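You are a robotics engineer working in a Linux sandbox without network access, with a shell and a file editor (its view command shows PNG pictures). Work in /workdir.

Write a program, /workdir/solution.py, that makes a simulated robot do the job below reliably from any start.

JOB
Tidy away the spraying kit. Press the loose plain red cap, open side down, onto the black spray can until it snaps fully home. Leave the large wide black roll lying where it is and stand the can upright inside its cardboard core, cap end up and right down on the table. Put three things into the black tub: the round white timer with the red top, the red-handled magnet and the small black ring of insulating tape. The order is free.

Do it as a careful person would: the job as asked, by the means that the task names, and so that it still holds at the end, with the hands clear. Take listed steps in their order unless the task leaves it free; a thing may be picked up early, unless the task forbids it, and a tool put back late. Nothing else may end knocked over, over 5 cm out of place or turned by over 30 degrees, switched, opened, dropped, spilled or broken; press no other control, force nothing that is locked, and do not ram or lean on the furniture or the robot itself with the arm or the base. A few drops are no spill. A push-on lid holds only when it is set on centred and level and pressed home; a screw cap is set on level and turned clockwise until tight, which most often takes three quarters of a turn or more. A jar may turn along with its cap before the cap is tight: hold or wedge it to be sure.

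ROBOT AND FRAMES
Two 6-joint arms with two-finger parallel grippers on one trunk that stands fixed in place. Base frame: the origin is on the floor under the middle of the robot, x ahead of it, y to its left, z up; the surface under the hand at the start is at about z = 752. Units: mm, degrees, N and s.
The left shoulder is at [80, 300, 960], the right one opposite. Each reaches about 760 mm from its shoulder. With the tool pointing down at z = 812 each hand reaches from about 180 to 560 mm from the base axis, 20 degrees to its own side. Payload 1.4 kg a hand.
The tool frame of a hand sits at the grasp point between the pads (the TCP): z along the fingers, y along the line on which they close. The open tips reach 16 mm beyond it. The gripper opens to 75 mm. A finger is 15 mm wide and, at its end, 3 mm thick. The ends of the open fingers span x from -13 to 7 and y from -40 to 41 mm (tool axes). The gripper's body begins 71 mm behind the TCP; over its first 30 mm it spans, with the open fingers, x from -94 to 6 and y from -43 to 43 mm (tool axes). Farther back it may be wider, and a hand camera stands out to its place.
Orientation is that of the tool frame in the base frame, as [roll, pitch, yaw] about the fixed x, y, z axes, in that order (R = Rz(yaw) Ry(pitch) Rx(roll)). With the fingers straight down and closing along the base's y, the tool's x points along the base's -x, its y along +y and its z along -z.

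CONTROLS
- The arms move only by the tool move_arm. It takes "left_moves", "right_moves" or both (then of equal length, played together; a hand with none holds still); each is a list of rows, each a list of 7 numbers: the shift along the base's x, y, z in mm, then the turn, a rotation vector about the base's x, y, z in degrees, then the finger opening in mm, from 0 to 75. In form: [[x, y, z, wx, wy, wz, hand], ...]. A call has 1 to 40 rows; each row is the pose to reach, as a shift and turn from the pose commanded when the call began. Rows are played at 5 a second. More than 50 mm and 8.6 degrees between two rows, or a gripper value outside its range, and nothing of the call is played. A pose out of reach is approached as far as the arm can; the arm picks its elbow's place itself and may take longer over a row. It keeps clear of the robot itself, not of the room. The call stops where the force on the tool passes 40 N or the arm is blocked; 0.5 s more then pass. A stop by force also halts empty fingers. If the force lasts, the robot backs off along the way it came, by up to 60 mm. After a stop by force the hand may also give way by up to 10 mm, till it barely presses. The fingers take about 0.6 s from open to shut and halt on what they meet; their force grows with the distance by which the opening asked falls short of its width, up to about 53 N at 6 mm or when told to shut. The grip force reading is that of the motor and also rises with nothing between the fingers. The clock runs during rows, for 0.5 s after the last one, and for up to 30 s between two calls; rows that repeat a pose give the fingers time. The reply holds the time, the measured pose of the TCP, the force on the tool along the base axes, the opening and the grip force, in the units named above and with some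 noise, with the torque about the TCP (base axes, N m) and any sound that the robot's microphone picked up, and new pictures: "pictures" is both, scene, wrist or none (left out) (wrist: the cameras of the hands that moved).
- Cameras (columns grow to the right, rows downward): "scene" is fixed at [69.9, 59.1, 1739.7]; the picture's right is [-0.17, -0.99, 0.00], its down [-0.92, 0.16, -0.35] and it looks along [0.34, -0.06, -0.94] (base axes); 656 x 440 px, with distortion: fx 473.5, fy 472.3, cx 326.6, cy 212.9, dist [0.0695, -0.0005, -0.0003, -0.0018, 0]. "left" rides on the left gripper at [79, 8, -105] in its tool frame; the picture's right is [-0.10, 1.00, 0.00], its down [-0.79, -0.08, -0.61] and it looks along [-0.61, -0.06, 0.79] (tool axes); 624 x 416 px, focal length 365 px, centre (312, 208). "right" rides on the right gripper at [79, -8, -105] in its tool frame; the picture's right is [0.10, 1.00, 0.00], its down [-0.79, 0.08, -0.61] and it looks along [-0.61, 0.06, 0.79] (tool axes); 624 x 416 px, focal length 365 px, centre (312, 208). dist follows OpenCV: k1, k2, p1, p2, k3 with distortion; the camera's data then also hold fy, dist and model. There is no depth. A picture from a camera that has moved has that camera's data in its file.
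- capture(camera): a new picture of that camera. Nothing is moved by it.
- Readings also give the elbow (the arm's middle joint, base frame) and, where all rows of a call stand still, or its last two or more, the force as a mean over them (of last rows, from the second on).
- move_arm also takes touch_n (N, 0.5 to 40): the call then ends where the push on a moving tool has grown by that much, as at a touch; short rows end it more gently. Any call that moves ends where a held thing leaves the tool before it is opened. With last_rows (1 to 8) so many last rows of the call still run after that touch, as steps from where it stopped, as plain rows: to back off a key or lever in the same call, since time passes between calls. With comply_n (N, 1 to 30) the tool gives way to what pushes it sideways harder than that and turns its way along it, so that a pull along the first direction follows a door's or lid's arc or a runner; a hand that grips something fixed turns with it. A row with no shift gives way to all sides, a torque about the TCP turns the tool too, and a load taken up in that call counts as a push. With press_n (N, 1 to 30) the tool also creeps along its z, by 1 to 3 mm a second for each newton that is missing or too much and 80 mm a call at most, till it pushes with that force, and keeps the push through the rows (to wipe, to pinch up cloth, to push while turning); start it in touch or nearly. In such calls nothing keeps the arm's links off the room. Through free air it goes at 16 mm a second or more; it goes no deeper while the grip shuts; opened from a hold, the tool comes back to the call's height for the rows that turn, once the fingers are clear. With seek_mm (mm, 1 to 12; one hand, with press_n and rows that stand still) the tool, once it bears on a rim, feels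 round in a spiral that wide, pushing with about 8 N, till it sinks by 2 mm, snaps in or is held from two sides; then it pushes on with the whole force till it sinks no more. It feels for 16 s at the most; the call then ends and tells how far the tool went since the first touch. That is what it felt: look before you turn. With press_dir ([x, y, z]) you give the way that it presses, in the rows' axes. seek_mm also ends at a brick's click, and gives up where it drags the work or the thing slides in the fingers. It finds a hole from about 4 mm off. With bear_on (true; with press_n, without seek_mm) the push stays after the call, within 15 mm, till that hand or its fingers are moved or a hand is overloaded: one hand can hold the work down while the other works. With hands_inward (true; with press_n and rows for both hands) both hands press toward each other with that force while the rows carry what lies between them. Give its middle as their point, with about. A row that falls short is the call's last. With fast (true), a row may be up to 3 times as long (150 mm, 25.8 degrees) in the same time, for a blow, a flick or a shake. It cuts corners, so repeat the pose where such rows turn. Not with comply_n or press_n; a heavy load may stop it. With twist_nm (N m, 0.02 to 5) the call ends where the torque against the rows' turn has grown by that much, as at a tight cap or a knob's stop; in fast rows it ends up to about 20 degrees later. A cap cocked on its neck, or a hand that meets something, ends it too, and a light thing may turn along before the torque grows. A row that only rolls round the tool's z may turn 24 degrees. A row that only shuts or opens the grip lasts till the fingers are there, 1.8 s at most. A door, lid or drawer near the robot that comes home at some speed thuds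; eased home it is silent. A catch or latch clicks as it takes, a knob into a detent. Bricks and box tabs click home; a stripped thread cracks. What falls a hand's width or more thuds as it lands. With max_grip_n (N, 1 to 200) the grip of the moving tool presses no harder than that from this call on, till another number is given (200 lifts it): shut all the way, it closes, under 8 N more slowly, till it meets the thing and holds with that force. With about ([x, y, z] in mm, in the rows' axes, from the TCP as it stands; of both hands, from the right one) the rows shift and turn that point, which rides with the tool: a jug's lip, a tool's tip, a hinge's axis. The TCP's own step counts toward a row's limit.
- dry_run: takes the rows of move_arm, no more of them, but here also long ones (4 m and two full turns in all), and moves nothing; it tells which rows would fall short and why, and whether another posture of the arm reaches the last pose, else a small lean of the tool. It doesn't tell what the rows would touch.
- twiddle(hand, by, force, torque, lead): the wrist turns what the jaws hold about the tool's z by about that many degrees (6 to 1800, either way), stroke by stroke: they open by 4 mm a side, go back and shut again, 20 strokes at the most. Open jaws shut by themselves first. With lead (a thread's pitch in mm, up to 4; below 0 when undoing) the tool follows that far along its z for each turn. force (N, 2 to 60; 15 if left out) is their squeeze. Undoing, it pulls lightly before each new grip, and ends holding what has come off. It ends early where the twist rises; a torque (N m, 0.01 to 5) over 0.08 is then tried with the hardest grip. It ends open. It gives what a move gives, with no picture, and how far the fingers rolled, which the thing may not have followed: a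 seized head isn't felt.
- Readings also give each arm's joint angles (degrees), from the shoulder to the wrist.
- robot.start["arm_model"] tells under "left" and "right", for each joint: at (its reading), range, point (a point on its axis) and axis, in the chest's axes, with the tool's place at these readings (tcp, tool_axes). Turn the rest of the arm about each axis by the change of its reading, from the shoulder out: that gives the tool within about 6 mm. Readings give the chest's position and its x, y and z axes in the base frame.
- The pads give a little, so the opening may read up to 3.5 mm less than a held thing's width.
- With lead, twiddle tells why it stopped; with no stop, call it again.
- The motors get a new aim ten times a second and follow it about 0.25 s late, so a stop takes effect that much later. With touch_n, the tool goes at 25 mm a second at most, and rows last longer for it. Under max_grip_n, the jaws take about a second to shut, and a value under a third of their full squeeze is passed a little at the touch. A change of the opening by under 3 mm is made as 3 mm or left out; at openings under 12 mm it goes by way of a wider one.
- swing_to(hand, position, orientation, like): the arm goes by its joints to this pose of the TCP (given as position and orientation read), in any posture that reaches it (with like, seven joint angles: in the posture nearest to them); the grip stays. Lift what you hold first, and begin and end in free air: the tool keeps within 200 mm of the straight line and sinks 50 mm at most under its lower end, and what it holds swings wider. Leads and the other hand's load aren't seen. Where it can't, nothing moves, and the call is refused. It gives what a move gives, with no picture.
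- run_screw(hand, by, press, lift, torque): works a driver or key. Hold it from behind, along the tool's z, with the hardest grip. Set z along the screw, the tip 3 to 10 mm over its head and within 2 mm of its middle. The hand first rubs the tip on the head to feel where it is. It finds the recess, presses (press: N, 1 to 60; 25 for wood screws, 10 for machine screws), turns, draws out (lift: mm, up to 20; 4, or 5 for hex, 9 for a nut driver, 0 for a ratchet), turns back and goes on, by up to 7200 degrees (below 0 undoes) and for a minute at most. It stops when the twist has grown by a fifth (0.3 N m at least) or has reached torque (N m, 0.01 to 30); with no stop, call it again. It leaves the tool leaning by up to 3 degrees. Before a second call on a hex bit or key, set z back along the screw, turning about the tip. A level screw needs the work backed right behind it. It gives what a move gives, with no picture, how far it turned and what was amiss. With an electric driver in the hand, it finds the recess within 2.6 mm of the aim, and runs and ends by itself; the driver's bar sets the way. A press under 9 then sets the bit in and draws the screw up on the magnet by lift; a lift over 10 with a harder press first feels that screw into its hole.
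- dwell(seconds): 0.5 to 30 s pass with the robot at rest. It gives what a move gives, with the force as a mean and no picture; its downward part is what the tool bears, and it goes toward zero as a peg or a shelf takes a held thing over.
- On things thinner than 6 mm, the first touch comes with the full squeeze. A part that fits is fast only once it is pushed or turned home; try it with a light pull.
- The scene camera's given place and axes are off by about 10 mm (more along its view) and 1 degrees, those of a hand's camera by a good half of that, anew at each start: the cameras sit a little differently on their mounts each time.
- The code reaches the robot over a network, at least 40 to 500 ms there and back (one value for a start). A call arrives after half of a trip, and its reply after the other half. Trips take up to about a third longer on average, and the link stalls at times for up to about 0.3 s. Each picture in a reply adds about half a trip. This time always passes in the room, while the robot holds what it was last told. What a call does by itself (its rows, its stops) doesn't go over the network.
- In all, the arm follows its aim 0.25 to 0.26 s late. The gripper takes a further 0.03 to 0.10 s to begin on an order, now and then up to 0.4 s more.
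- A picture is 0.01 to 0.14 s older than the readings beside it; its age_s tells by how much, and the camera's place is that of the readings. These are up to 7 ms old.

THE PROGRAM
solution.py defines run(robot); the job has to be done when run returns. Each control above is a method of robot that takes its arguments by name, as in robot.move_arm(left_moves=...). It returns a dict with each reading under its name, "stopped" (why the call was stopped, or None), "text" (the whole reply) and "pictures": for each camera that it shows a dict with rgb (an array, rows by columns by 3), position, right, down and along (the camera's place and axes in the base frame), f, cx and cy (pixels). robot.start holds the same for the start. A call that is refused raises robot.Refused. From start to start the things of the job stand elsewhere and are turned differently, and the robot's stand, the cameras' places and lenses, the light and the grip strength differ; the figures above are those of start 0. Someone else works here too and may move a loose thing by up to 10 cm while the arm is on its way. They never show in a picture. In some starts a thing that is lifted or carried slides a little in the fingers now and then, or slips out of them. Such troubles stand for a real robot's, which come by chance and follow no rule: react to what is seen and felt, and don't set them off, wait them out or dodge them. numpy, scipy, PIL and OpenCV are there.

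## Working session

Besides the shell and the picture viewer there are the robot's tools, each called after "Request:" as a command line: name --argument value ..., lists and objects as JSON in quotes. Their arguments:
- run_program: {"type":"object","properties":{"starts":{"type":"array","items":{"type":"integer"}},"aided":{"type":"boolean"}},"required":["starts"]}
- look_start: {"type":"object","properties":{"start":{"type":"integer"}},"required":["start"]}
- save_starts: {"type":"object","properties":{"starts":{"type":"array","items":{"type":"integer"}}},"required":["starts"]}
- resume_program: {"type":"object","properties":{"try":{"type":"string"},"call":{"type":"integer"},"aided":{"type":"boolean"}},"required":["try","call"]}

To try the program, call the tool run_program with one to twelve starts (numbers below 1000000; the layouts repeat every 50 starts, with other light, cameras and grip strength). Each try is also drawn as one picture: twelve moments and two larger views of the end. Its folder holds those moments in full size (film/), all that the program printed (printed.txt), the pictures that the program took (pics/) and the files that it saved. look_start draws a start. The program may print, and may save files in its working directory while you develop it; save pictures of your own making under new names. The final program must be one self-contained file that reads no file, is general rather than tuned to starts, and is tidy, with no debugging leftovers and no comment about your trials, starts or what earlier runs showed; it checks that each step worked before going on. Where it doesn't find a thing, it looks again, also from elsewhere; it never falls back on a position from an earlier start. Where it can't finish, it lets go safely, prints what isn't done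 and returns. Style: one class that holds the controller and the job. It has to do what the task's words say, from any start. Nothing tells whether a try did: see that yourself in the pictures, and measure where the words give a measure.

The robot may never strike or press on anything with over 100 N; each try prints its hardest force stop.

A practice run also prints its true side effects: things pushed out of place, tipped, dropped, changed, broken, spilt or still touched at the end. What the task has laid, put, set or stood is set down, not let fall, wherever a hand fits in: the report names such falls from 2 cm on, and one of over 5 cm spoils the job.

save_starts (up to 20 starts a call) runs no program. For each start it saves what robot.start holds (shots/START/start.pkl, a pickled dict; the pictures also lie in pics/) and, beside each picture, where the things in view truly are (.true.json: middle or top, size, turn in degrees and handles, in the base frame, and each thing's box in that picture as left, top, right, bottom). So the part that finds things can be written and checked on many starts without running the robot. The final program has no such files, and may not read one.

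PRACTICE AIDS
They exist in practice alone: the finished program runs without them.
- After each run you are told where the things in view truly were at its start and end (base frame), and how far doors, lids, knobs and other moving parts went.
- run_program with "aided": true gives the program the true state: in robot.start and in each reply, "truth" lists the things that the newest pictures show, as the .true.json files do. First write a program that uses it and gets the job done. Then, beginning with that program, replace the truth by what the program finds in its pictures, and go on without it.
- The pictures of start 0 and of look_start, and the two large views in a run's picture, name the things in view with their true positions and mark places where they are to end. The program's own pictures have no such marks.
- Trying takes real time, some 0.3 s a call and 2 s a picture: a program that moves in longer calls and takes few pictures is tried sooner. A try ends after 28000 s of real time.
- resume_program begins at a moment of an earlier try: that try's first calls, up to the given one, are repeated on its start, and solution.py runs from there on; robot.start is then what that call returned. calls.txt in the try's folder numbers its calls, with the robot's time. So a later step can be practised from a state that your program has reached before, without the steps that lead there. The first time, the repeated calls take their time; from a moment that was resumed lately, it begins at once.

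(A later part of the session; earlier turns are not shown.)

```bash
cd /workdir && sed -n 330,580p src/p2.py
```

```text
            places = places[np.linalg.norm(places - self.place_of(other)[:3, 3], axis=1) > 40]
        if near is not None and self.open_table is not None:
            places = places[(np.linalg.norm((places - near[:3, 3])[:, :2], axis=1) < 280) & (self.clutter_gap(places) > 0)]
        if not len(places):
            return []
        scores, choices = sweep(picture, camera, shape, rests, places)
        edges_at, found = self.edge_finder(picture, camera, name, shape), []
        for _ in range(4):
            best = scores.argmax()
            rough = scores[best]
            scores[np.linalg.norm(places - places[best], axis=1) < 35] = 0
            placed = shifted(rests[choices[best]], places[best])
            up = np.abs(placed[2, :3])
            fit = fit_outline(picture, edges_at, inverse(camera) @ placed, np.diag([*(5 + 3 * up), *(1 + 5 * up)]) ** 2)
            if fit:
                found.append(Record(placed=placed, fit=fit, score=(rough + fit.strict * math.sqrt(edges_at.share)) / 2))
        self.trace("search", name, [(f.placed[:2, 3], round(f.score, 2)) for f in found])
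        return sorted(found, key=lambda candidate: -candidate.score)

    def accept(self, view, name, shape, candidate):
        turn = parts(inverse(candidate.placed) @ self.camera(view) @ candidate.fit.placed)[3:]
        placed = candidate.placed @ pose(turn=turn * np.abs(candidate.placed[2, :3]))
        self.note(name, placed, loose=30, sunk=8 if name in LOOSE and self.in_tub(placed) else 0.5, shape=shape)
        self.sightings.append((view, self.things[name], candidate.fit))
        self.searches[name] = 0
        self.estimate()

    def trace(self, *args):
        pass

    # ---------------------------------------------------------------------------------- moving

    def joints(self, hand):
        """The joint angles as they are read, with what a load bends the arm beyond that."""
        roll, pitch, yaw = self.readings[f"{hand}_orientation"]
        tool = yawed(self.readings[f"{hand}_position"], yaw) @ pose(turn=(0, pitch, 0)) @ pose(turn=(roll, 0, 0))
        joints = solve_joints(hand, tool)
        return joints - UNREAD_GIVE * joint_give(hand, joints) * max(self.borne[hand], 0)

    def tool(self, hand):
        return true_tool(hand, self.joints(hand), self.values[self.errors[hand]])

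    def posture(self, hand, tool):
        return read_joints(hand, tool, self.values[self.errors[hand]])

    def send(self, hand, rows, **options):
        self.active = hand
        rows = [[float(number) for number in (*row, self.openings[hand])] for row in rows]
        reply = self.robot.move_arm(**{f"{hand}_moves": rows}, **options)
        self.readings.update(reply)
        self.snapped |= self.working_on == "cap" and "snap" in reply["text"].partition("heard:")[2]
        return reply

    def glide(self, hand, goal, pace=30, bear=None):
        """Moves the tool straight to a pose, and meanwhile takes up the force to bear; below zero it presses down.

        The joints are soft and stick, so each aim is led by what the force and the friction hold it back.
        """
        def aim(joints, lead, force):
            return joint_frames(hand, joints + joint_stick(joints) * lead + joint_give(hand, joints) * force)[-1]

        start, before = self.tool(hand), self.borne[hand]
        bear = before if bear is None else bear
        count = max(step_count(start, goal, pace / 1.5, pace / 9), math.ceil(abs(bear - before) / 2)) + 1
        shares = np.arange(1, count + 1) / count
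        steps = [(tamed(self.posture(hand, blend(start, goal, share))), before + share * (bear - before))
                 for share in shares ** 2 * (3 - 2 * shares)]
        for first in range(0, count, 32):
            joints, lead, force = self.joints(hand), self.leads[hand], self.borne[hand]
            frames = [aim(joints, lead, force)]
            for posture, force in steps[first:first + 32]:
                joints, lead = posture, np.clip(lead + (posture - joints) / 0.15, -1, 1)
                last, frame = frames[-1], aim(joints, lead, force)
                frames += [blend(last, frame, share) for share in np.linspace(0, 1, step_count(last, frame, 49, 8.4) + 1)[1:]]
            reply = self.send(hand, [[*(frame - frames[0])[:3, 3], *parts(frame @ inverse(frames[0]))[3:]]
                                     for frame in frames[1:]])
            self.leads[hand], self.borne[hand] = (0 * lead, max(force, 0)) if reply["stopped"] else (lead, force)
            self.trace("glide", hand, goal, reply)
            self.check_grip(reply["stopped"])
            if reply["stopped"]:
                raise RuntimeError(f"the {hand} hand was {reply['stopped']}")

    def miss(self, hand, goal, rise=0.5):
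        """How far the tool, or the foot of what it holds, is from a goal. Height counts by the share rise."""
        tool, point = self.tool(hand), self.load.grip[:3, 3] if self.load and self.load.name != "tub" else np.zeros(3)
        shift, turn = carry(goal, point) - carry(tool, point), parts(inverse(tool) @ goal)[3:]
        return np.linalg.norm([*shift * (1, 1, rise), *turn * (0.7, 0.7, 0.3)])

    def settle(self, hand, goal, within):
        """Corrects what is left over from a move."""
        for _ in range(6):
            miss = self.miss(hand, goal)
            if miss < within:
                break
            self.glide(hand, blend(self.tool(hand), goal, 0.75 if miss < 5 else 1), pace=15)

    def lower(self, hand, goal, within=2.5):
        """Goes down to a pose in steps, short ones while off the line, and tells how far above it the tool ends."""
        patience, held_back = 8, 0
        for _ in range(25):
            above, off = self.tool(hand)[2, 3] - goal[2, 3], self.miss(hand, goal, rise=0) > within
            patience -= off
            step = raised(goal, max(0, above - (4 if off and patience > 0 else 16 if above < 70 else 30)))
            self.glide(hand, step, pace=20)
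            short = self.tool(hand)[2, 3] - step[2, 3]
            held_back = max(0, held_back + short - 1.5)
            pushed = self.readings[f"{hand}_wrist_force"][2] + self.borne[hand] > 5.5
            if held_back > (3 if pushed else 13) or self.miss(hand, goal, rise=0) > 13:
                break
            if step[2, 3] == goal[2, 3] and short < 3.5:
                break
        return self.tool(hand)[2, 3] - goal[2, 3]

    def lift(self, hand, height):
        """Goes straight up, the first part in short steps."""
        start = self.tool(hand)
        for step in [step for step in (8, 22) if step < height - 5] + [height]:
            self.glide(hand, raised(start, step), pace=25)

    def set_fingers(self, hand, opening, force=200):
        if opening != self.openings[hand] or not opening:
            self.openings[hand] = opening
            self.send(hand, np.zeros((2 if opening else 4, 6)), max_grip_n=force)

    def check_grip(self, stopped):
        load = self.load
        if load and ("left the tool" in (stopped or "")
                     or self.readings[f"{load.hand}_opening"] < load.width - max(2, 0.25 * load.width)):
            self.lose(load.name)
            self.load, self.borne[load.hand] = None, 0
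            raise RuntimeError(f"the {load.name} has slipped from the fingers")

    # -------------------------------------------------------------------------------- planning

    def solids(self, without=()):
        """Shapes and inverse poses of the things that are to be kept clear of."""
        held = self.load and self.load.name
        solids = [(thing.shape, inverse(self.place_of(name))) for name, thing in self.things.items()
                  if name != held and name not in without]
        if "tub" in self.things and held != "tub" and "tub" not in without:
            solids += [(thing.shape, inverse(self.place_of("tub") @ thing.base)) for thing in self.stowed.values()]
        return solids

    def clutter_gap(self, points):
        cells = np.clip(((points[:, :2] - MAP_CORNER) / MAP_CELL).round().astype(int), 0, np.array(MAP_CELLS) - 1)
        return np.hypot(self.open_table[cells[:, 0], cells[:, 1]], np.maximum(points[:, 2] - CLUTTER_TOP, 0))

    def within_bounds(self, tool):
        """Whether a pose lies over the ground of the job or toward the robot. Farther out, there may be tall things."""
        places = [*map(self.place_of, self.things), *self.lost.values()]
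        corners = np.array([*self.home_ground, *(placed[:2, 3] for placed in places)], np.float32)
        return cv2.pointPolygonTest(cv2.convexHull(corners), tuple(tool[:2, 3]), True) > -60

    def room(self, hand, tool, balls, solids, wary=False):
        """The least gap between an arm, with these balls on its tool, and the table, the things and the stand."""
        _, _, elbow, wrist, *_ = joint_frames(hand, self.posture(hand, tool))
        points = np.vstack([carry(tool, balls[:, :3]), np.linspace(wrist[:3, 3], elbow[:3, 3], 9)[:6]])
        radii = np.append(balls[:, 3], (46, 42, 40, 40, 40, 40))
        gaps = points[:, 2] - TABLE - radii
        least = (gaps if wary else np.where(radii > 0, gaps, 3 * gaps)).min()
        least = min(least, (stand_gap(points) - radii).min() + 6 * wary)
        if self.open_table is not None:
            least = min(least, max((self.clutter_gap(points) - radii).min(), 0 if wary else 5))
        for shape, to_shape in solids:
            if np.linalg.norm(carry(to_shape, tool[:3, 3])[:2]) < shape.reach + 2.2 * shape.height + 100:
                least = min(least, (distance(shape, shape.shadow, carry(to_shape, points)) - radii).min())
        return least

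    def balls(self, hand):
        """The balls of a hand as it is now, with what it holds."""
        balls = hand_balls(hand, self.readings[f"{hand}_opening"], self.mounts[hand])
        if self.load and self.load.hand == hand:
            skin = carry(self.load.grip, self.things[self.load.name].shape.skin)
            balls = np.vstack([balls, np.column_stack([skin, np.zeros(len(skin))])])
        return balls

    def route(self, hand, goal):
        """Poses that lead to a goal: straight up, across as low as there is room for, and straight down."""
        start, balls, solids = self.tool(hand), self.balls(hand), self.solids()
        lifts = (0, 15, 30, 50, 75, 100, 130, 165, 200, 240)
        middle = blend(start, goal, 0.5)
        turn = yawed((0, 0, 0), bearing(hand, middle[:3, 3]))
        bends = [shifted(middle, carry(turn, np.array(offset)))
                 for offset in box((-140, -70, 0, 70, 140), (-100, 0, 100), (0, 50, 100, 160, 220))]
        poses = [raised(end, lift) for end in (start, goal) for lift in lifts] + list(filter(self.within_bounds, bends))
        ups, downs = range(len(lifts)), range(len(lifts), 2 * len(lifts))
        ways = list(itertools.product(ups, downs)) + list(itertools.product(ups, range(2 * len(lifts), len(poses)), downs))
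        spots = [frame[:3, 3].tolist() for frame in poses]
        ways.sort(key=lambda way: lifts[way[0]] + lifts[way[-1] - len(lifts)] + 30 * len(way)
                  + sum(math.dist(spots[a], spots[b]) for a, b in zip(way, way[1:])))
        known, doubt = {}, 0 if hand in self.calibrated else 22

        def plain_room(frame):
            ease = 6 + 4 * joint_room(self.posture(hand, frame))
            return ease if ease < -30 else min(ease, self.room(hand, frame, balls, solids, wary=True) - doubt)

        def pose_room(frame):
            # Near a cramped end, it is enough if the way gets no tighter.
            return plain_room(frame) + max([0] + [lack for end, lack in ends if apart(frame, end) < 130])

        def leg_room(a, b):
            if (a, b) not in known:
                count = step_count(poses[a], poses[b], 15, 5) if a != b else 0
                shares = sorted(np.linspace(0, 1, count + 1), key=lambda share: abs(share - 0.5))
                least = math.inf
                for share in shares:
                    least = min(least, pose_room(blend(poses[a], poses[b], share)))
                    if least < 6:
                        break
                known[a, b] = least
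            return known[a, b]

        ends = [(end, 9 - plain_room(end)) for end in (start, goal)]
        for margin in (22, 12, 6):
            for way in ways:
                if (all(leg_room(a, a) >= margin for a in way)
                        and all(leg_room(a, b) >= margin for a, b in zip(way, way[1:]))):
                    return [poses[a] for a in way if a not in (0, len(lifts))] + [goal]
        return []

    def venture(self, hand, goal):
        """Goes to a pose if there is a free way to it, and tells whether there is."""
        poses = self.route(hand, goal)
        for frame in poses:
            self.glide(hand, frame, pace=36 if self.load else 46)
        return bool(poses)

    def travel(self, hand, goal):
        if not self.venture(hand, goal):
            self.dead_ends.append((hand, goal @ WRIST))
            raise RuntimeError(f"the {hand} hand finds no free way")

    def dead_end_cost(self, hand, tool):
        """What counts against a pose for being like those to which no way was found."""
        return sum(max(0, 20 - apart(tool @ WRIST, wrist) / 6) for other, wrist in self.dead_ends if other == hand)

    def park(self, hand, swing=0):
        """Draws an arm back and up, out of the scene camera's way."""
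        foot = yawed(arm_foot(hand), -SIDE[hand] * swing)
        goal = foot @ leaning((195, 0, 100), 0, 22)
        if apart(self.tool(hand), goal) > 40:
            self.travel(hand, goal)
        if not (self.load and self.load.hand == hand):
            self.set_fingers(hand, 75)
```

```bash
cd /workdir && sed -n 1,340p src/p3.py
```

```text
    def reach(self, hand, grasp, position, opening, lift, solids, memo):
        """The best heading for a grasp of a thing at this position, with a score; None if there is none."""
        key = (hand, grasp.tool.tobytes(), position.tobytes(), opening)
        if key not in memo:
            if (hand, opening) not in memo:
                memo[hand, opening] = hand_balls(hand, opening, self.mounts[hand])
            best = None
            for swing in sorted(range(-96, 97, 12), key=abs):
                if best and best.score >= AMPLE - 0.05 * abs(swing) - best.strain:
                    break
                heading = bearing(hand, position) + swing
                tool = yawed(position, heading) @ grasp.tool
                ease = joint_room(self.posture(hand, tool))
                ease = ease > self.least_ease and min(ease, joint_room(self.posture(hand, raised(tool, lift))))
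                gap = ease > self.least_ease and self.room(hand, tool, memo[hand, opening], solids)
                if gap >= self.least_gap:
                    strain = 0.25 * max(0, 22 - ease)
                    score = min(gap, AMPLE) - 0.05 * abs(swing) - strain - self.dead_end_cost(hand, raised(tool, lift))
                    if not best or score > best.score:
                        best = Record(heading=heading, score=score, strain=strain * (swing == 0))
            memo[key] = best
        return memo[key]

    def plan_move(self, name, source, spots, solids, memo, held=None):
        """The best hand, grasp and headings for carrying a thing from source, or from nowhere, to one of the spots."""
        best, held = None, held or self.load
        ways = [(held.grasp, held.hand)] if held else itertools.product(grasps(name), SIDE)
        for grasp, hand in ways if spots else ():
            if best and best.score >= AMPLE - grasp.cost - spots[0].cost:
                break
            take = Record(score=AMPLE) if source is None else self.reach(hand, grasp, source, grasp.take, grasp.lift, solids, memo)
            for spot in spots if take else ():
                if best and best.score >= take.score - grasp.cost - spot.cost:
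                    break
                highest = spot.position + (0, 0, spot.slack)
                leave = self.reach(hand, grasp, highest, grasp.leave, spot.lift - spot.slack, solids, memo)
                score = leave and min(take.score, leave.score) - grasp.cost - spot.cost
                if leave and (not best or score > best.score):
                    best = Record(name=name, hand=hand, grasp=grasp, take=take, spot=spot, leave=leave, score=score)
        return best

    def spot_on(self, host, offset, lift, cost=0.0, slack=0):
        """A place to put a thing, tied to the thing that is to carry it. The hand may let go slack mm above it."""
        offset = np.array(offset, float)
        return Record(host=host, offset=offset, lift=lift, cost=cost, slack=slack, rest=pose(),
                      position=carry(self.place_of(host), offset) if host else offset)

    def goal_spots(self, name):
        """Where a thing is to end, best first."""
        if name == "cap":
            return [self.spot_on("can", (0, 0, CAP_SEAT), 50)]
        if name == "can":
            return [self.spot_on("roll", (0, 0, 0), 75)]
        inside = {other: thing.base[:3, 3] for other, thing in self.stowed.items()}
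        radius, spots = SHAPES[name].radius, []
        if name != "tape" and "tape" in inside:
            top = inside["tape"] + (0, 0, SHAPES["tape"].height)
            offsets = [(top + (x, y, 0), math.hypot(x, y) / 3 + 6 * (name == "magnet"))
                       for x, y, _ in box((-6, 0, 6), (-6, 0, 6), (0,))]
        else:
            offsets = []
        # The floor holds two of the things with ease, so the timer goes onto the flat ring.
        for x, y, z in box(range(-48, 49, 8), range(-16, 17, 8), (TUB_FLOOR,)):
            if inside or abs(x) >= (40 if name == "magnet" else 16):
                offsets.append((np.array([x, y, z]), 6 * (name == "timer")))
        for offset, cost in offsets:
            gaps = [73 - abs(offset[0]) - radius, 46 - abs(offset[1]) - radius]
            gaps += [math.dist(offset[:2], place[:2]) - radius - SHAPES[other].radius for other, place in inside.items()
                     if place[2] + SHAPES[other].height > offset[2] + 5]
            if min(gaps) > 1:
                spots += [self.spot_on("tub", offset, 98 - offset[2], cost + max(0, 11 - min(gaps)) + extra, slack)
                          for slack, extra in ((8, 0), (28, 22))]
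        return sorted(spots, key=lambda spot: spot.cost)

    def first_spots(self):
        """The spots for the magnet in the empty tub, rated also by the room that they leave for the ring."""
        spots = self.goal_spots("magnet")
        for end in (-1, 1):
            self.stowed["magnet"] = Record(shape=SHAPES["magnet"], base=pose((42 * end, 0, TUB_FLOOR)))
            ring = self.plan_move("tape", None, self.goal_spots("tape"), self.solids(LOOSE), {})
            del self.stowed["magnet"]
            for spot in spots:
                spot.cost += (spot.offset[0] * end > 0) * (1.5 * max(0, 7 - ring.score) if ring else 30)
        return sorted(spots, key=lambda spot: spot.cost)

    def can_take(self, name, position, solids):
        """Whether some hand has room to take a thing from this position."""
        memo = {}
        ways = (self.reach(hand, grasp, position, grasp.take, grasp.lift, solids, memo) for grasp in grasps(name) for hand in SIDE)
        return any(way and way.score > 5 for way in ways)

    def table_spots(self, name, solids):
        """Free places on the cloth for putting a thing down meanwhile, the roomiest first."""
        places = self.spare_spots
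        gaps = self.clutter_gap(places)
        for shape, to_shape in solids:
            gaps = np.minimum(gaps, distance(shape, shape.shadow, carry(to_shape, places)))
        gaps, spots = gaps - SHAPES[name].radius, []
        for i in np.argsort(-gaps):
            if gaps[i] > 12 and all(math.dist(places[i], spot.position) > 45 for spot in spots):
                spots.append(self.spot_on(None, places[i], 30, 0.1 * max(0, 45 - gaps[i])))
        return spots

    def plan(self, name):
        """The next move for a thing: to its goal, or to a place on the table from where that goes better."""
        solids, memo = self.solids([name]), {}
        goals = self.first_spots() if name == "magnet" and not self.stowed else self.goal_spots(name)
        if not self.plan_move(name, None, goals, solids, memo):
            return None
        source = self.place_of(name)[:3, 3]
        best = self.plan_move(name, source, goals, solids, memo)
        if self.relays[name] < 3 and not (best and best.score > AMPLE - 6):
            for spot in self.table_spots(name, solids):
                first = self.plan_move(name, source, [spot], solids, memo)
                second = first and self.plan_move(name, spot.position, goals, solids, memo)
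                if second:
                    detour = math.dist(source, spot.position) + math.dist(spot.position, second.spot.position)
                    first.score = min(first.score + 2, second.score) - 2 - 0.003 * detour - 3 * self.relays[name]
                    best = first if not best or first.score > best.score else best
        return best

    def rate_hold(self, way, placed, solids):
        """How well a hand and grasp suit a thing that lies just so; False if they don't."""
        tool = placed @ way.grasp.tool
        ease = min(joint_room(self.posture(way.hand, raised(tool, lift))) for lift in (0, way.grasp.lift))
        balls = hand_balls(way.hand, way.grasp.take, self.mounts[way.hand])
        gap = ease > self.least_ease and self.room(way.hand, tool, balls, solids)
        cost = way.grasp.cost + 0.25 * max(0, 22 - ease) + self.dead_end_cost(way.hand, raised(tool, way.grasp.lift))
        return gap >= self.least_gap and 10 + min(gap, AMPLE) - cost

    def plan_righting(self, name):
        """A move that stands a fallen thing on the table again, or first lays it the way round that this needs."""
        solids, memo = self.solids([name]), {}
        spots = self.table_spots(name, solids)[:10]
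        ways = [Record(grasp=grasp, hand=hand) for grasp in side_grasps(name) for hand in SIDE]
        uprights = [plan for way in ways if (plan := self.plan_move(name, None, spots, solids, memo, way))]

        def standing_up(placed):
            return best_of(amended(plan, score=plan.score + rating)
                           for plan in uprights if (rating := self.rate_hold(plan, placed, solids)))

        best = standing_up(self.place_of(name))
        if best or self.relays[name] > 5:
            return best
        takes = [(way, rating) for way in ways if (rating := self.rate_hold(way, self.place_of(name), solids))]
        plans = []
        for spot, rest in itertools.product(spots, side_rests(self.things[name].shape)):
            end = shifted(rest, spot.position)
            skin = carry(end, self.things[name].shape.skin)
            clear = all(distance(shape, shape.shadow, carry(to_shape, skin)).min() > AMPLE for shape, to_shape in solids)
            then = takes and clear and self.clutter_gap(skin).min() > AMPLE and standing_up(end)
            plans += [amended(way, name=name, spot=amended(spot, rest=rest), leave=Record(heading=0),
                              score=then.score + min(take, leave) - spot.cost)
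                      for way, take in takes if then and (leave := self.rate_hold(way, end, solids))]
        return best_of(plans)

    def lane_gaps(self, lane, name, placed):
        """The gaps between a thing and the balls that the tub and the hand sweep in a slide."""
        shape = self.things[name].shape
        return distance(shape, shape.shadow, carry(inverse(placed), lane[..., :3])) - lane[..., 3]

    def movable(self):
        return [name for name in (*LOOSE, "cap", "can")
                if name in self.things and is_upright(self.place_of(name)) and not self.is_done(name)]

    def is_stuck(self, name):
        return not self.can_take(name, self.place_of(name)[:3, 3], self.solids([name]))

    def plan_slide(self, ends, homeward=False):
        """The best hand, pinch and end for sliding the tub, of these ends with their costs."""
        tub, movable = self.place_of("tub"), self.movable()
        solids, fixed = self.solids(movable), self.solids([*movable, "tub"])
        skin = np.column_stack([SHAPES["tub"].skin, np.zeros(len(SHAPES["tub"].skin))])
        plans, stuck = [], set(filter(self.is_stuck, movable))
        for hand in SIDE if ends else ():
            balls, options, chosen = hand_balls(hand, 28, self.mounts[hand]), [], []
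            farthest = max([tub] + [end for end, _ in ends], key=lambda end: math.dist(end[:3, 3], arm_foot(hand)))
            for pinch in pinches():
                ease = joint_room(self.posture(hand, farthest @ pinch.tool))
                gap = ease > self.least_ease - 2 and self.room(hand, tub @ pinch.tool, balls, solids)
                if gap >= self.least_gap:
                    cost = pinch.cost + self.dead_end_cost(hand, raised(tub @ pinch.tool, pinch.lift))
                    options.append((min(gap, 8) - cost - 0.3 * max(0, 22 - ease), pinch))
            for score, pinch in sorted(options, key=lambda option: -option[0]):
                if len(chosen) < 8 and all(apart(pinch.tool, other.tool) > 15 for other in chosen):
                    chosen.append(pinch)
                    swept = np.vstack([skin, np.column_stack([carry(pinch.tool, balls[:, :3]), balls[:, 3]])])
                    plans += [self.judge_slide(hand, pinch, end, swept, fixed, score - cost, homeward) for end, cost in ends]
        return best_of(plan for plan in plans if plan and stuck.isdisjoint(plan.blockers))

    def judge_slide(self, hand, pinch, end, swept, fixed, score, homeward):
        """Rates one way of sliding the tub; None if it is out of reach or something is in the way for good.

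        Nothing may get much nearer than it is at the outset, or than it was at the tub's own place.
        """
        tub, skin = self.place_of("tub"), len(SHAPES["tub"].skin)
        frames = [blend(tub, end, share) for share in np.linspace(0, 1, step_count(tub, end, 20, 5) + 1)]
        if min(joint_room(self.posture(hand, frame @ pinch.tool)) for frame in frames) < self.least_ease - 2:
            return None
        lane = np.array([np.column_stack([carry(frame, swept[:, :3]), swept[:, 3]]) for frame in frames])
        gaps = [self.clutter_gap(lane.reshape(-1, 4)).reshape(len(frames), -1) + 8]
        gaps += [distance(shape, shape.shadow, carry(to_shape, lane[..., :3])) for shape, to_shape in fixed]
        gaps = np.minimum((np.array(gaps) - swept[:, 3]).min(2), AMPLE)
        squeeze = (np.minimum(gaps[:, 0], gaps[:, -1] if homeward else AMPLE) - gaps.min(1)).max()
        if squeeze > 7:
            return None
        near = {name: self.lane_gaps(lane, name, self.place_of(name)) for name in self.movable()}
        blockers = [name for name, gaps in near.items()
                    if gaps[:, skin:].min() < AMPLE or gaps.min() < min(AMPLE, gaps[0, :skin].min() - 2)]
        return Record(name="tub", hand=hand, grasp=pinch, end=end, lane=lane, blockers=blockers,
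                      score=score - 0.5 * squeeze - 3 * len(blockers))

    def plan_fetch(self):
        """A slide that brings the tub near enough for a hand to reach its floor."""
        tub, ends = self.place_of("tub"), []
        for hand, swing, (span, cost) in itertools.product(SIDE, range(-12, 13, 2), FETCH_SPANS):
            heading = yawed((*arm_foot(hand)[:2], TABLE), bearing(hand, tub[:3, 3]) + swing)
            end = shifted(tub, carry(heading, np.array([span, 0, 0])) - tub[:3, 3])
            if span < span_to(tub) - 12:
                ends.append((end, cost + apart(tub, end) / 25 + 3 * (apart(tub, end) > TUB_HOME - 5)))
        return self.plan_slide(sorted(ends, key=lambda entry: entry[1])[:45])

    def plan_shift(self, name):
        """A slide that takes the tub away from a thing that can't be taken beside it."""
        tub, source, solids = self.place_of("tub"), self.place_of(name)[:3, 3], self.solids([name, "tub"])
        if not self.is_stuck(name) or not self.can_take(name, source, solids):
            return None
        ends = [shifted(tub, yawed((0, 0, 0), heading)[:3, 0] * length)
                for length, heading in itertools.product((30, 55, 85), range(0, 360, 30))]
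        return self.plan_slide([(end, apart(tub, end) / 25 + max(0, span_to(end) - 580) / 6) for end in ends
                                if self.can_take(name, source, solids + [(SHAPES["tub"], inverse(end))])])

    def plan_return(self):
        """A slide that takes the tub back to where it stood, or nearly."""
        tub, home = self.place_of("tub"), self.tub_home
        ends = [(shifted(home, (tub - home)[:3, 3] * short / apart(tub, home)), short / 4) for short in (10, 22, 33)]
        return best_of(self.plan_slide([end], homeward=True) for end in ends)

    def plan_clearing(self, slide):
        """A move that takes a thing out of the way of a slide, or from where it can't be taken afterwards."""
        for name in sorted(self.movable(), key=lambda name: name not in slide.blockers):
            solids, source = self.solids([name]), self.place_of(name)[:3, 3]
            later = self.solids([name, "tub"]) + [(SHAPES["tub"], inverse(slide.end))]
            if name not in slide.blockers and (name not in LOOSE or self.can_take(name, source, later)):
                continue
            spots = [spot for spot in self.table_spots(name, solids)
                     if self.lane_gaps(slide.lane, name, pose(spot.position)).min() > 28
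                     and self.can_take(name, spot.position, later)]
            if (name == "can" and self.snapped and "roll" in self.things
                    and self.lane_gaps(slide.lane, name, self.place_of("roll")).min() > AMPLE):
                spots = self.goal_spots(name) + [amended(spot, cost=spot.cost + 6) for spot in spots]
            plan = self.relays[name] < 5 and self.plan_move(name, source, spots, solids, {})
            if plan:
                return plan
        return None

    def viewpoint(self, hand, name, near):
        """A pose close to near from which the hand's camera sees most of a thing."""
        picture = amended(self.newest[hand][0])
        self.mask_hand(picture, hand)
        balls, solids, best = self.balls(hand), self.solids(), (0, None)
        places = {other: self.place_of(other) for other in self.things}
        turn = yawed((0, 0, 0), yaw_of(near))
        offsets = box((80, 40, 0, -40, -80, -130, -190, -250, -310), (0, -60, 60, -130, 130), (0, 30, 60, 110))
        for offset in sorted(offsets, key=np.linalg.norm):
            tool, cost = shifted(near, carry(turn, np.array(offset))), np.linalg.norm(offset) / 700
            if (best[0] < 1 - cost and self.within_bounds(tool) and joint_room(self.posture(hand, tool)) > 4
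                    and self.room(hand, tool, balls, solids, wary=True) > 22):
                if self.load:
                    places[self.load.name] = tool @ self.load.grip
                camera = tool @ self.mounts[hand]
                edges_at = self.edge_finder(picture, camera, name, self.things[name].shape, places)
                edges_at(inverse(camera) @ places[name])
                best = max(best, (edges_at.share - cost, tool), key=lambda entry: entry[0])
        return best[1]

    # ------------------------------------------------------------------------------- surveying

    def missing(self):
        return [name for name in NAMES if name not in {**self.things, **self.stowed} and not (name == "cap" and self.capped)]

    def find_missing(self, picture, view):
        """Searches a picture for the things whose place isn't known."""
        for name in self.missing():
            shape = SHAPES["capped can" if name == "can" and self.capped else name]
            yaws = yaw_of(self.lost.get(name, pose())) + np.arange(-84, 90, 12) if name == "tub" else [0]
            rests = [yawed((0, 0, 0), yaw) for yaw in yaws]
            found = self.search(picture, view, name, SHAPES["whole can"] if shape is SHAPES["can"] else shape, rests)
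            if name in self.lost and name in SIDE_HOLDS and shape is not SHAPES["can"]:
                lying = self.search(picture, view, name, shape, side_rests(shape), near=self.lost[name])[:1]
                if lying and lying[0].score > max([SURE[name]] + [candidate.score + 0.05 for candidate in found]):
                    found = lying
            if name == "cap" and "timer" in self.missing():
                found = self.sort_red_discs(picture, view, found)
            unsorted = name == "timer" and "cap" in self.missing() and not self.searches["cap"]
            if found and not unsorted and found[0].score > SURE[name] - 0.04 * min(2, self.searches[name]):
                self.accept(view, name, shape, found[0])
            elif view.source == "scene":
                self.hunches[name] = [candidate.placed for candidate in found[:3]]

    def sort_red_discs(self, picture, view, found):
        """Of the cap and the timer's top, the cap is the wider one and is red down to the table."""
        discs = [disc for disc in self.search(picture, view, "timer", SHAPES["timer"], [pose()]) if disc.score > 0.5]
        pairs = [(cap, disc) for cap in found for disc in discs if apart(cap.placed, disc.placed) < 30]
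        if len(discs) < 2:
            return []
        pairs.sort(key=lambda pair: pair[1].score - pair[0].score - 2 * pair[1].fit.swell)
        return [cap for cap, _ in pairs]

    def mark_clutter(self, picture, view):
        """Marks in a picture what else is on the table, and the cloth between the things of the job."""
        to_camera = inverse(self.camera(view))
        known = ~picture.free
        for name, thing in self.things.items():
            known |= cover(picture, carry(to_camera @ self.place_of(name), thing.shape.skin), picture.focal[0] / 70)
        grey = cv2.GaussianBlur(picture.rgb.mean(2), (0, 0), 1)
        slope = np.hypot(cv2.Sobel(grey, -1, 1, 0), cv2.Sobel(grey, -1, 0, 1)) / 8
        rough = ((slope > 0.045 * (grey + 0.3)) | (grey < 0.3) | picture.layers[RED][1]) & ~known
        feet = np.array([self.place_of(name)[:3, 3] for name in self.things])
        between = cover(picture, carry(to_camera, feet), picture.focal[0] / 42) & picture.free
        self.first_look = picture, view, np.dstack([rough, between]).astype(np.float32)
        self.home_ground += list(feet[:, :2])

    def map_clutter(self):
        """Lays those marks onto the table, as the scene camera's place is known by now."""
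        picture, view, marks = self.first_look
        cells = np.array(box(*map(range, MAP_CELLS), (0,))) * MAP_CELL + (*MAP_CORNER, TABLE)
        cells = cells.reshape(*MAP_CELLS, 3)
        clutter, between = look_up(marks, project(picture, carry(inverse(self.camera(view)), cells))).transpose(2, 0, 1)
        self.open_table = cv2.distanceTransform((clutter < 0.4).astype(np.uint8), cv2.DIST_L2, 5) * MAP_CELL
        self.spare_spots = cells[::3, ::3][between[::3, ::3] > 0.99]
        self.trace("map", clutter >= 0.4)

    def in_tub(self, placed):
        return "tub" in self.things and (np.abs(carry(inverse(self.place_of("tub")), placed[:3, 3])[:2]) < (80, 52)).all()

    def can_put_right(self, name):
        """Whether a thing that has dropped into the tub can be taken up again and set down properly."""
        return (not self.load and name in self.things and is_upright(self.place_of(name)) and 0 < self.mishaps[name] < 4
```

```bash
cd /workdir && sed -n 340,700p src/p3.py; cat src/dbg.py; cat tmp/sub.py
```

```text
        return (not self.load and name in self.things and is_upright(self.place_of(name)) and 0 < self.mishaps[name] < 4
                and self.plan(name))

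    def count_dropped(self):
        """What was lost from view over the tub, and shows nowhere else, lies in it."""
        for name in set(LOOSE) & set(self.lost) - {*self.stowed, self.load and self.load.name}:
            placed = self.place_of(name) if name in self.things else self.lost[name]
            if self.in_tub(placed) and not self.can_put_right(name):
                self.stow(name, pose((*placed[:2, 3], min(placed[2, 3], TABLE + 22))))

    def survey(self):
        """Draws the arms back and brings the places of all things up to date."""
        for swings in ((0, 0), (40, 0), (0, 40), (0, -45)):
            for hand, swing in zip(SIDE, swings):
                self.park(hand, swing)
            for name, seen in self.look("scene").items():
                if seen is False:
                    self.lose(name)
            self.find_missing(*self.newest["scene"])
            self.count_dropped()
            if self.load or all(self.searches[name] > 1 for name in self.missing()):
                break
        else:
            self.look_around()
        self.searches.update(self.missing())
        if "can" in self.missing() and not self.snapped:
            self.capped = False
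        if not self.first_look and len(self.things) > 2:
            self.mark_clutter(*self.newest["scene"])
        if self.first_look:
            self.map_clutter()
        for hand in SIDE:
            self.park(hand)

    def look_around(self):
        """Searches with the hands' cameras for what is missing: where it was last, where it may be, then all over."""
        places = [(name, self.lost[name]) for name in self.lost]
        places += [(name, placed) for name, hunches in self.hunches.items() for placed in hunches]
        places += sorted(((None, self.place_of(name)) for name in self.things), key=lambda entry: entry[1][1, 3])
        for name, placed in places + [(None, pose(arm_foot(hand) + (400, 0, 0))) for hand in SIDE]:
            if name in self.missing() or not name and self.missing():
                hand, other = sorted(SIDE, key=lambda hand: math.dist(placed[:3, 3], arm_foot(hand)))
                self.park(other)
                if self.overlook(hand, placed[:3, 3]):
                    self.find_missing(*self.take_view(hand, shrink=2))

    def overlook(self, hand, target, swing=0, tilt=0, nearest=100):
        """Looks at a place on the table from high above. False if the arm has no pose for that."""
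        heading = yawed((*target[:2], TABLE), bearing(hand, target) + swing)
        farthest = math.dist(target[:2], arm_foot(hand)[:2]) - 195
        for back, lean in itertools.product(range(nearest, 450, 40), range(tilt, 40, 5)):
            tool = heading @ leaning((-min(back, farthest), 0, 270), 0, lean)
            off_the_trunk = tool[0, 3] > 180 or SIDE[hand] * tool[1, 3] > 300
            fitting = off_the_trunk and self.within_bounds(tool) and joint_room(self.posture(hand, tool)) > 8
            if fitting and self.venture(hand, tool):
                self.look(hand)
                return True
        return False

    def calibrate(self, hand, targets):
        """Looks at the things from a few poses, which tells how the arm's readings are off."""
        if hand in self.calibrated:
            return
        self.overlook(hand, np.mean(targets, axis=0))
        self.overlook(hand, targets[0], 25, 15, 110)
        self.overlook(hand, targets[-1], -25, 5, 70)
        if sum(view.source == hand for view, _, _ in self.sightings) < 3:
            raise RuntimeError(f"the {hand} camera shows too little")
        self.calibrated.add(hand)

    # -------------------------------------------------------------------------------- handling

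    def confirm(self, hand, name, thorough=True):
        """Makes sure that a thing is still there; where the hand's camera can't tell, by the scene camera."""
        self.note(name, self.place_of(name), loose=3, sunk=self.things[name].sunk)
        seen = self.look(hand)
        if seen[name] is None and thorough and self.mishaps[self.working_on] < 3:
            seen[name] = self.look("scene")[name]
        self.alarms[name] += seen[name] is False
        if seen[name] is False and self.alarms[name] < 4:
            raise RuntimeError(f"the {name} is no longer where it was")
        return seen

    def inspect(self, hand, name, near):
        """Looks at a thing from a place where it shows well."""
        tool = self.viewpoint(hand, name, near)
        if tool is not None:
            self.venture(hand, tool)
        self.confirm(hand, name)

    def grip(self, hand, name, grasp, held):
        """Closes the fingers on a thing. held() gives the thing's pose, turned as the grasp needs it."""
        hover = raised(held() @ grasp.tool, grasp.lift)
        if self.room(hand, hover, self.balls(hand), self.solids()) < AMPLE:
            self.set_fingers(hand, grasp.take)
        self.travel(hand, hover)
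        if not self.confirm(hand, name, thorough=False)[name]:
            self.inspect(hand, name, hover)
            self.travel(hand, hover)
        self.set_fingers(hand, grasp.take)
        self.settle(hand, raised(held() @ grasp.tool, grasp.lift), 4)
        if self.lower(hand, raised(held() @ grasp.tool, 2)) > 7:
            raise RuntimeError(f"the {hand} hand met something on its way down to the {name}")
        self.confirm(hand, name, thorough=False)
        self.settle(hand, held() @ grasp.tool, 2.2)
        self.set_fingers(hand, 0, SQUEEZE[name])
        width = self.readings[f"{hand}_opening"]
        if not -6 < width - grasp.width < 7:
            raise RuntimeError(f"the fingers closed to {width:.0f} mm on the {name}")
        grip = inverse(self.tool(hand)) @ held()
        grip[1, 3] = inverse(grasp.tool)[1, 3]
        self.load = Record(hand=hand, name=name, grasp=grasp, grip=grip, width=width, shaky=False)

    def let_go(self, placed, lift, loose=3):
        """Opens the fingers, takes the thing to stand there, and lifts them clear."""
        load, self.load = self.load, None
        self.borne[load.hand] = 0
        self.note(load.name, placed, loose, sunk=0.5 if placed[2, 3] < TABLE + 1 else 3)
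        self.set_fingers(load.hand, load.grasp.leave)
        clear = placed[2, 3] + self.things[load.name].shape.height + 35 - self.tool(load.hand)[2, 3]
        self.lift(load.hand, max(clear, lift))

    def set_down(self):
        """Lowers what is held, by feel, onto the table below and lets go of it."""
        hand, name = self.load.hand, self.load.name
        height = carry(self.place_of(name), self.things[name].shape.skin)[:, 2].min() - TABLE
        self.lower(hand, raised(self.tool(hand), -height - 1), within=6)
        self.glide(hand, self.tool(hand), bear=0)
        self.let_go(pose((*self.place_of(name)[:2, 3], TABLE)), 30, loose=6)

    def take(self, plan):
        """Grips a thing and lifts it a little. If it doesn't sit as it should, it is put back."""
        hand, name = plan.hand, plan.name

        def held():
            placed = self.place_of(name)
            return yawed(placed[:3, 3], plan.take.heading) if is_upright(placed) else placed

        self.grip(hand, name, plan.grasp, held)
        start, grip, upright = self.tool(hand), self.load.grip, is_upright(self.place_of(name))
        if WEIGHT[name] > 1:
            self.glide(hand, raised(start, 2), bear=WEIGHT[name])
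        self.glide(hand, raised(start, 30), pace=15, bear=WEIGHT[name])
        slid = self.look(hand)[name] is False or apart(grip, self.load.grip) > 14
        if slid and upright and self.mishaps[name] < 3:
            self.set_down()
            raise RuntimeError(f"the {name} has slid in the fingers")

    def carry_out(self, plan):
        """Takes a thing, unless it is held already, and sets it down at its spot."""
        self.trace("plan", plan)
        hand, name, spot = plan.hand, plan.name, plan.spot
        self.relays[name] += spot.host is None
        if not self.load:
            self.take(plan)

        def meant():
            position = carry(self.place_of(spot.host), spot.offset) if spot.host else spot.position
            return yawed(position, plan.leave.heading) @ spot.rest

        def goal(height=0):
            grip = self.load.grip.copy()
            if name in LOOSE:  # These settle by themselves if they have tilted a little.
                grip[:3, :3] = plan.grasp.tool[:3, :3].T
            return raised(meant(), height) @ inverse(grip)

        if spot.host:
            self.inspect(hand, spot.host, goal(spot.lift))
        self.travel(hand, goal(spot.lift))
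        seen = self.confirm(hand, spot.host) if spot.host else self.look(hand)
        if spot.host and seen[name] is False and self.mishaps[name] < 3:
            self.load.shaky = True
            raise RuntimeError(f"the {name} has slid in the fingers")
        self.settle(hand, goal(spot.lift), 4)
        balls, solids = hand_balls(hand, plan.grasp.leave, self.mounts[hand]), self.solids()
        shorts = [short for short in range(-1, spot.slack + 3, 3)
                  if self.room(hand, goal(short), balls, solids) > 2 and joint_room(self.posture(hand, goal(short))) > 0]
        short = 3 if spot.host == "can" else min(shorts, default=spot.slack + 2)
        above = short + self.lower(hand, goal(short), within=2 if spot.host in ("can", "roll") else 3)
        if above > max(14, short + 6) and not self.load.shaky:
            self.load.shaky = name == "can" or self.mishaps[name] % 2 == 1
            raise RuntimeError(f"the {name} met something on its way down")
        if spot.host == "can":
            self.set_fingers(hand, 0, 24)
            self.press(hand)
        elif WEIGHT[name] > 1:
            self.glide(hand, self.tool(hand), bear=0)
        self.let_go(shifted(meant(), (self.place_of(name) - meant())[:3, 3] * (1, 1, 0)), spot.lift)
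        if spot.host:
            self.dead_ends.clear()
        if self.look(hand)[name] is False and spot.host != "can":
            self.lose(name)
        elif spot.host == "tub":
            self.stow(name, self.place_of(name))
        elif spot.host == "can":
            self.capped = True
            del self.things["cap"]
            self.note("can", self.place_of("can"), loose=3, shape=SHAPES["capped can"])

    def stow(self, name, placed):
        """From now on a thing goes with the tub."""
        self.things.pop(name, None)
        self.stowed[name] = Record(shape=SHAPES[name], base=inverse(self.place_of("tub")) @ placed)

    def press(self, hand):
        """Presses straight down, harder and harder until the cap is heard to snap, and eases off again."""
        seat = self.tool(hand)
        for force in (9, 15, 20, 25, 30, 34):
            if self.snapped or self.miss(hand, seat, rise=0) > 8:
                break
            self.glide(hand, raised(seat, self.tool(hand)[2, 3] - seat[2, 3]), bear=-force)
        self.glide(hand, raised(seat, self.tool(hand)[2, 3] - seat[2, 3]), bear=0)

    def push_cap(self):
        """Presses the cap home from above with the shut fingers."""
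        self.mishaps["cap"] += 1
        self.working_on = "cap"
        grasp = Record(tool=leaning((-1, 0, CAP_SEAT + 51 + 17), 0, 12))
        solids, position = self.solids(["can"]), self.place_of("can")[:3, 3]
        ways = [(self.reach(hand, grasp, position, 24, 30, solids, {}), hand) for hand in SIDE]
        ways = [(way.score + 5 * (hand in self.calibrated), way.heading, hand) for way, hand in ways if way]
        if not ways:
            raise RuntimeError("no hand can press on the cap")
        _, heading, hand = max(ways)
        self.calibrate(hand, [position])
        self.travel(hand, raised(yawed(position, heading) @ grasp.tool, 35))
        self.confirm(hand, "can")
        self.set_fingers(hand, 24)
        self.lower(hand, raised(yawed(self.place_of("can")[:3, 3], heading) @ grasp.tool, 4))
        self.press(hand)
        self.lift(hand, 40)

    def slide(self, plan):
        """Slides the tub by its rim."""
        self.trace("slide", plan)
        hand, pinch = plan.hand, plan.grasp
        self.relays["tub"] += 1
        self.grip(hand, "tub", pinch, lambda: self.place_of("tub"))
        if self.tub_home is None:
            self.tub_home = self.place_of("tub")
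        start, end = self.tool(hand), raised(plan.end @ inverse(self.load.grip), 2)
        for share in np.linspace(0, 1, step_count(start, end, 20, 5) + 1)[1:]:
            self.glide(hand, blend(start, end, share), pace=12)
        self.settle(hand, end, 4)
        self.put_tub_down()
        self.dead_ends.clear()
        self.confirm(hand, "tub", thorough=False)

    def put_tub_down(self):
        placed = self.place_of("tub")
        self.let_go(yawed((*placed[:2, 3], TABLE), yaw_of(placed)), 40, loose=6)

    # ------------------------------------------------------------------------------------- job

    def is_done(self, name):
        if name == "cap":
            return self.capped and self.snapped
        if name == "can":
            roll = self.place_of("roll") if "roll" in self.things else self.lost.get("roll")
            return self.capped and name in self.things and roll is not None and apart(self.place_of(name), roll) < 12
        if name == "tub":
            return self.tub_home is None or name in self.things and apart(self.place_of(name), self.tub_home) < TUB_HOME
        return name in self.stowed

    def plan_for(self, name):
        """The next move toward getting a thing where it is to end; None if there is none."""
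        if not is_upright(self.place_of(name)):
            return self.plan_righting(name)
        direct, slide = name != "tub" and self.plan(name), None
        if name == "tub":
            slide = self.plan_return()
        elif "tub" in self.things and self.relays["tub"] < 6:
            if name in LOOSE and span_to(self.place_of("tub")) > TUB_FAR:
                slide = self.plan_fetch()
            if not slide and (not direct or direct.score < -8):
                slide = self.plan_shift(name) or name in LOOSE and self.plan_fetch()
        return slide and (self.plan_clearing(slide) or not slide.blockers and slide) or direct

    def next_step(self):
        """Does one move of the job. False if there is none that can be done."""
        if self.load:
            name, solids = self.load.name, self.solids()
            ready = (not self.load.shaky and self.mishaps[name] < 8 and len(self.dead_ends) < 2
                     and HOSTS[name] in self.things and (name != "can" or self.snapped))
            plan = ready and self.plan_move(name, None, self.goal_spots(name), solids, {})
            plan = plan or self.plan_move(name, None, self.table_spots(name, solids), solids, {})
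            if plan:
                self.carry_out(plan)
            return bool(plan)
        if self.capped and not self.snapped and self.mishaps["cap"] < 6 and "can" in self.movable():
            self.push_cap()
            return True
        for name, host in HOSTS.items():
            if self.is_done(name) or not {name, host} <= set(self.things) or name == "can" and not self.snapped:
                continue
            plan = self.mishaps[name] < 8 and self.plan_for(name)
            if not plan:
                continue
            self.working_on = plan.name
            if plan.hand not in self.calibrated:
                self.calibrate(plan.hand, [self.place_of(plan.name)[:3, 3], self.place_of(host)[:3, 3]])
                hand, plan = plan.hand, self.plan_for(name)
                if not plan or plan.hand != hand:
                    return True
            if plan.name == "tub":
                self.slide(plan)
            else:
                self.carry_out(plan)
            return True
        return False

    def back_off(self, hand):
        """Lets go of what isn't properly held, and lifts the hand clear."""
        if self.load and self.load.name == "tub":
            self.put_tub_down()
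        elif not self.load and self.openings[hand] == 0:
            self.set_fingers(hand, min(75, self.readings[f"{hand}_opening"] + 14))
        for height in (90, 60, 30):
            if joint_room(self.posture(hand, raised(self.tool(hand), height))) > 1:
                self.lift(hand, height)
                break

    def run(self):
        hemmed_in = list(SIDE)
        for _ in range(40):
            try:
                while hemmed_in:
                    self.back_off(hemmed_in.pop())
                self.survey()
                if not self.next_step() and all(self.searches[name] > 2 for name in self.missing()):
                    if self.least_gap == 1 or all(map(self.is_done, HOSTS)):
                        break
                    self.least_ease = self.least_gap = 1  # What is left has to be done with less to spare.
            except (RuntimeError, self.robot.Refused) as trouble:
                print(f"{trouble}; looking again")
                self.trace("TROUBLE", trouble)
                self.mishaps[self.working_on] += 1
                hemmed_in.append(self.active)
                if self.mishaps[self.working_on] > 10:
                    break
        with contextlib.suppress(RuntimeError, self.robot.Refused):
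            if self.load:
                self.set_down()
        print("not done:", [name for name in HOSTS if not self.is_done(name)])


def run(robot):
    Job(robot).run()


import os, pickle, time
np.set_printoptions(suppress=True, linewidth=200, precision=1)
TRUE = {'lid': 'cap', 'kitchen timer': 'timer', 'insulating tape': 'tape', 'duct tape': 'roll', 'pick-up magnet': 'magnet', 'spray can': 'can', 'plastic tub': 'tub'}


def overlay(picture, edges_at, placed, colour):
    if not hasattr(picture, 'drawn'):
        picture.drawn = np.ascontiguousarray(np.clip(215 * picture.rgb[..., ::-1] ** 0.8, 0, 255).astype(np.uint8))
        picture.drawn[~picture.free, 0] |= 64
    share = edges_at.share
    for u, v in np.round(project(picture, carry(placed, edges_at(placed).points))).astype(int):
        picture.drawn[v, u] = colour
    edges_at.share = share


class Debug(Job):
    def __init__(self, robot):
        self.log = open('log.txt', 'w'); self.count = 0; self.t0 = time.time(); self.line = []; self.last = None
        super().__init__(robot)

    def say(self, *a):
        print('%5.1f' % self.readings['clock'], *a, file=self.log, flush=True)

    def trace(self, kind, *a):
        if kind in ('track', 'load'):
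            source, name, share, fit, picture, edges_at, expected = a
            if share > 0.05:
                overlay(picture, edges_at, expected, (255, 0, 255))
                if fit: overlay(picture, edges_at, fit.placed, (0, 255, 0))
                self.line.append('%s %.1f/%.2f' % (name, share, fit.score if fit else 0) + (' d%s' % parts(inverse(self.load.grip) @ self.mounts[source] @ fit.placed) if kind == 'load' and fit else ''))
        elif kind == 'glide':
            hand, goal, reply = a; t = self.tool(hand)
            extra = [l[:70] for l in reply['text'].split('\n') if not l.startswith(('left', 'right', 'chest', 'move_arm', 'clock', 'stop')) or 'short' in l]
            self.say('  g', hand[0], goal[:3, 3].round(), 'miss', np.r_[t[:3, 3] - goal[:3, 3], parts(inverse(goal) @ t)[3:]], 'F', reply[hand + '_wrist_force'], 'b%.0f' % self.borne[hand], 'o', reply[hand + '_opening'], (reply['stopped'] or '')[:60], *extra)
        elif kind == 'plan':
            p = a[0]; self.say('PLAN', p.name, p.hand, 'tilt %.0f' % np.degrees(np.arccos(-p.grasp.tool[2, 2])), 'at', p.grasp.tool[:3, 3], 'w', p.grasp.width, *([] if not hasattr(getattr(p, "take", None), "heading") else ['from', self.place_of(p.name)[:3, 3].round(), 'hd %.0f sc %.0f' % (p.take.heading, p.take.score)]), '->', p.spot.host, p.spot.offset.round(), 'hd %.0f sc %.0f' % (p.leave.heading, getattr(p.leave, 'score', 0)), 'rest', parts(p.spot.rest)[3:], 'score %.1f' % p.score)
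        elif kind == 'slide':
            p = a[0]; self.say('SLIDE', p.hand, 'tilt %.0f' % np.degrees(np.arccos(-p.grasp.tool[2, 2])), 'at', p.grasp.tool[:3, 3], 'from', self.place_of('tub')[:2, 3], 'to', p.end[:2, 3], 'score %.1f' % p.score)
        elif kind == 'map':
            im = np.dstack([a[0] * 255, np.minimum(self.open_table * 3, 255), a[0] * 0]).astype(np.uint8)
            for c in self.spare_spots: im[tuple(((c[:2] - MAP_CORNER) / MAP_CELL).astype(int))] = (0, 0, 255)
            cv2.imwrite('map.png', im[::-1, ::-1])
        elif kind == 'search':
            self.say(kind, a[0], *['%d,%d:%.2f' % (*p, v) for p, v in a[1]])
        else:
            self.say(kind, *a)

    def look(self, source):
        self.line = []; before = dict(self.things); old = {n: self.place_of(n) for n in self.things}
        seen = super().look(source); self.count += 1; picture = self.newest[source][0]
        if hasattr(picture, 'drawn'): cv2.imwrite('v%02d_%s.jpg' % (self.count, source), picture.drawn, [cv2.IMWRITE_JPEG_QUALITY, 92])
        self.say('LOOK', self.count, source, '; '.join(self.line), 'MISSED' * (False in seen.values()), *[n for n, v in seen.items() if v is False], *['MOVED %s %s' % (n, (self.place_of(n) - old[n])[:3, 3]) for n in before if apart(old[n], self.place_of(n)) > 2 or self.things[n] is not before[n]])
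        return seen

    def take_view(self, source, shrink=1):
        picture, view = super().take_view(source, shrink)
        view.borne = self.borne.get(source, 0)
        return picture, view

    def set_fingers(self, hand, opening, *a):
        super().set_fingers(hand, opening, *a)
        self.say('  fingers', hand[0], opening, '->', self.readings[hand + '_opening'], 'grip', self.readings[hand + '_grasp_force'])

    def survey(self):
        super().survey()
        self.say('SURVEY', {n: self.place_of(n)[:3, 3].round().astype(int).tolist() for n in self.things}, 'real %.0f cpu %.0f s, call %d' % (time.time() - self.t0, time.process_time(), self.robot.calls))
        pickle.dump({k: v for k, v in vars(self).items() if k not in ('robot', 'log', 't0', 'newest', 'first_look')}, open('state%d.pkl' % self.robot.calls, 'wb'))


class Counted:
    def __init__(self, robot):
        self.robot, self.start, self.calls = robot, robot.start, 0

    def __getattr__(self, name):
        if name == 'Refused':
            return self.robot.Refused
        def call(**kw):
            self.calls += 1; t = time.time(); r = getattr(self.robot, name)(**kw)
            with open('calls.pkl', 'ab') as f: pickle.dump((self.calls, name, kw, {k: v for k, v in r.items() if k != 'pictures'}, time.time() - t), f)
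            return r
        return call


RESUME = None


def run(robot):
    robot = Counted(robot)
    if RESUME:
        state = pickle.load(open('/workdir/runs/%s/state%d.pkl' % RESUME, 'rb'))
        robot.start = {**robot.start, 'pictures': {hand: state['finger_shots'][hand][0] for hand in SIDE}}
        robot.calls = RESUME[1]
    job = Debug(robot)
    if RESUME:
        vars(job).update(state)
    job.run()
def sub(f, a, b):
    f='/workdir/src/'+f; s=open(f).read(); assert s.count(a)==1, (f,a,s.count(a)); open(f,'w').write(s.replace(a,b))
def between(f, a, b, new):
    f='/workdir/src/'+f; s=open(f).read(); i=s.index(a); j=s.index(b,i+1); open(f,'w').write(s[:i]+new+s[j:])
```

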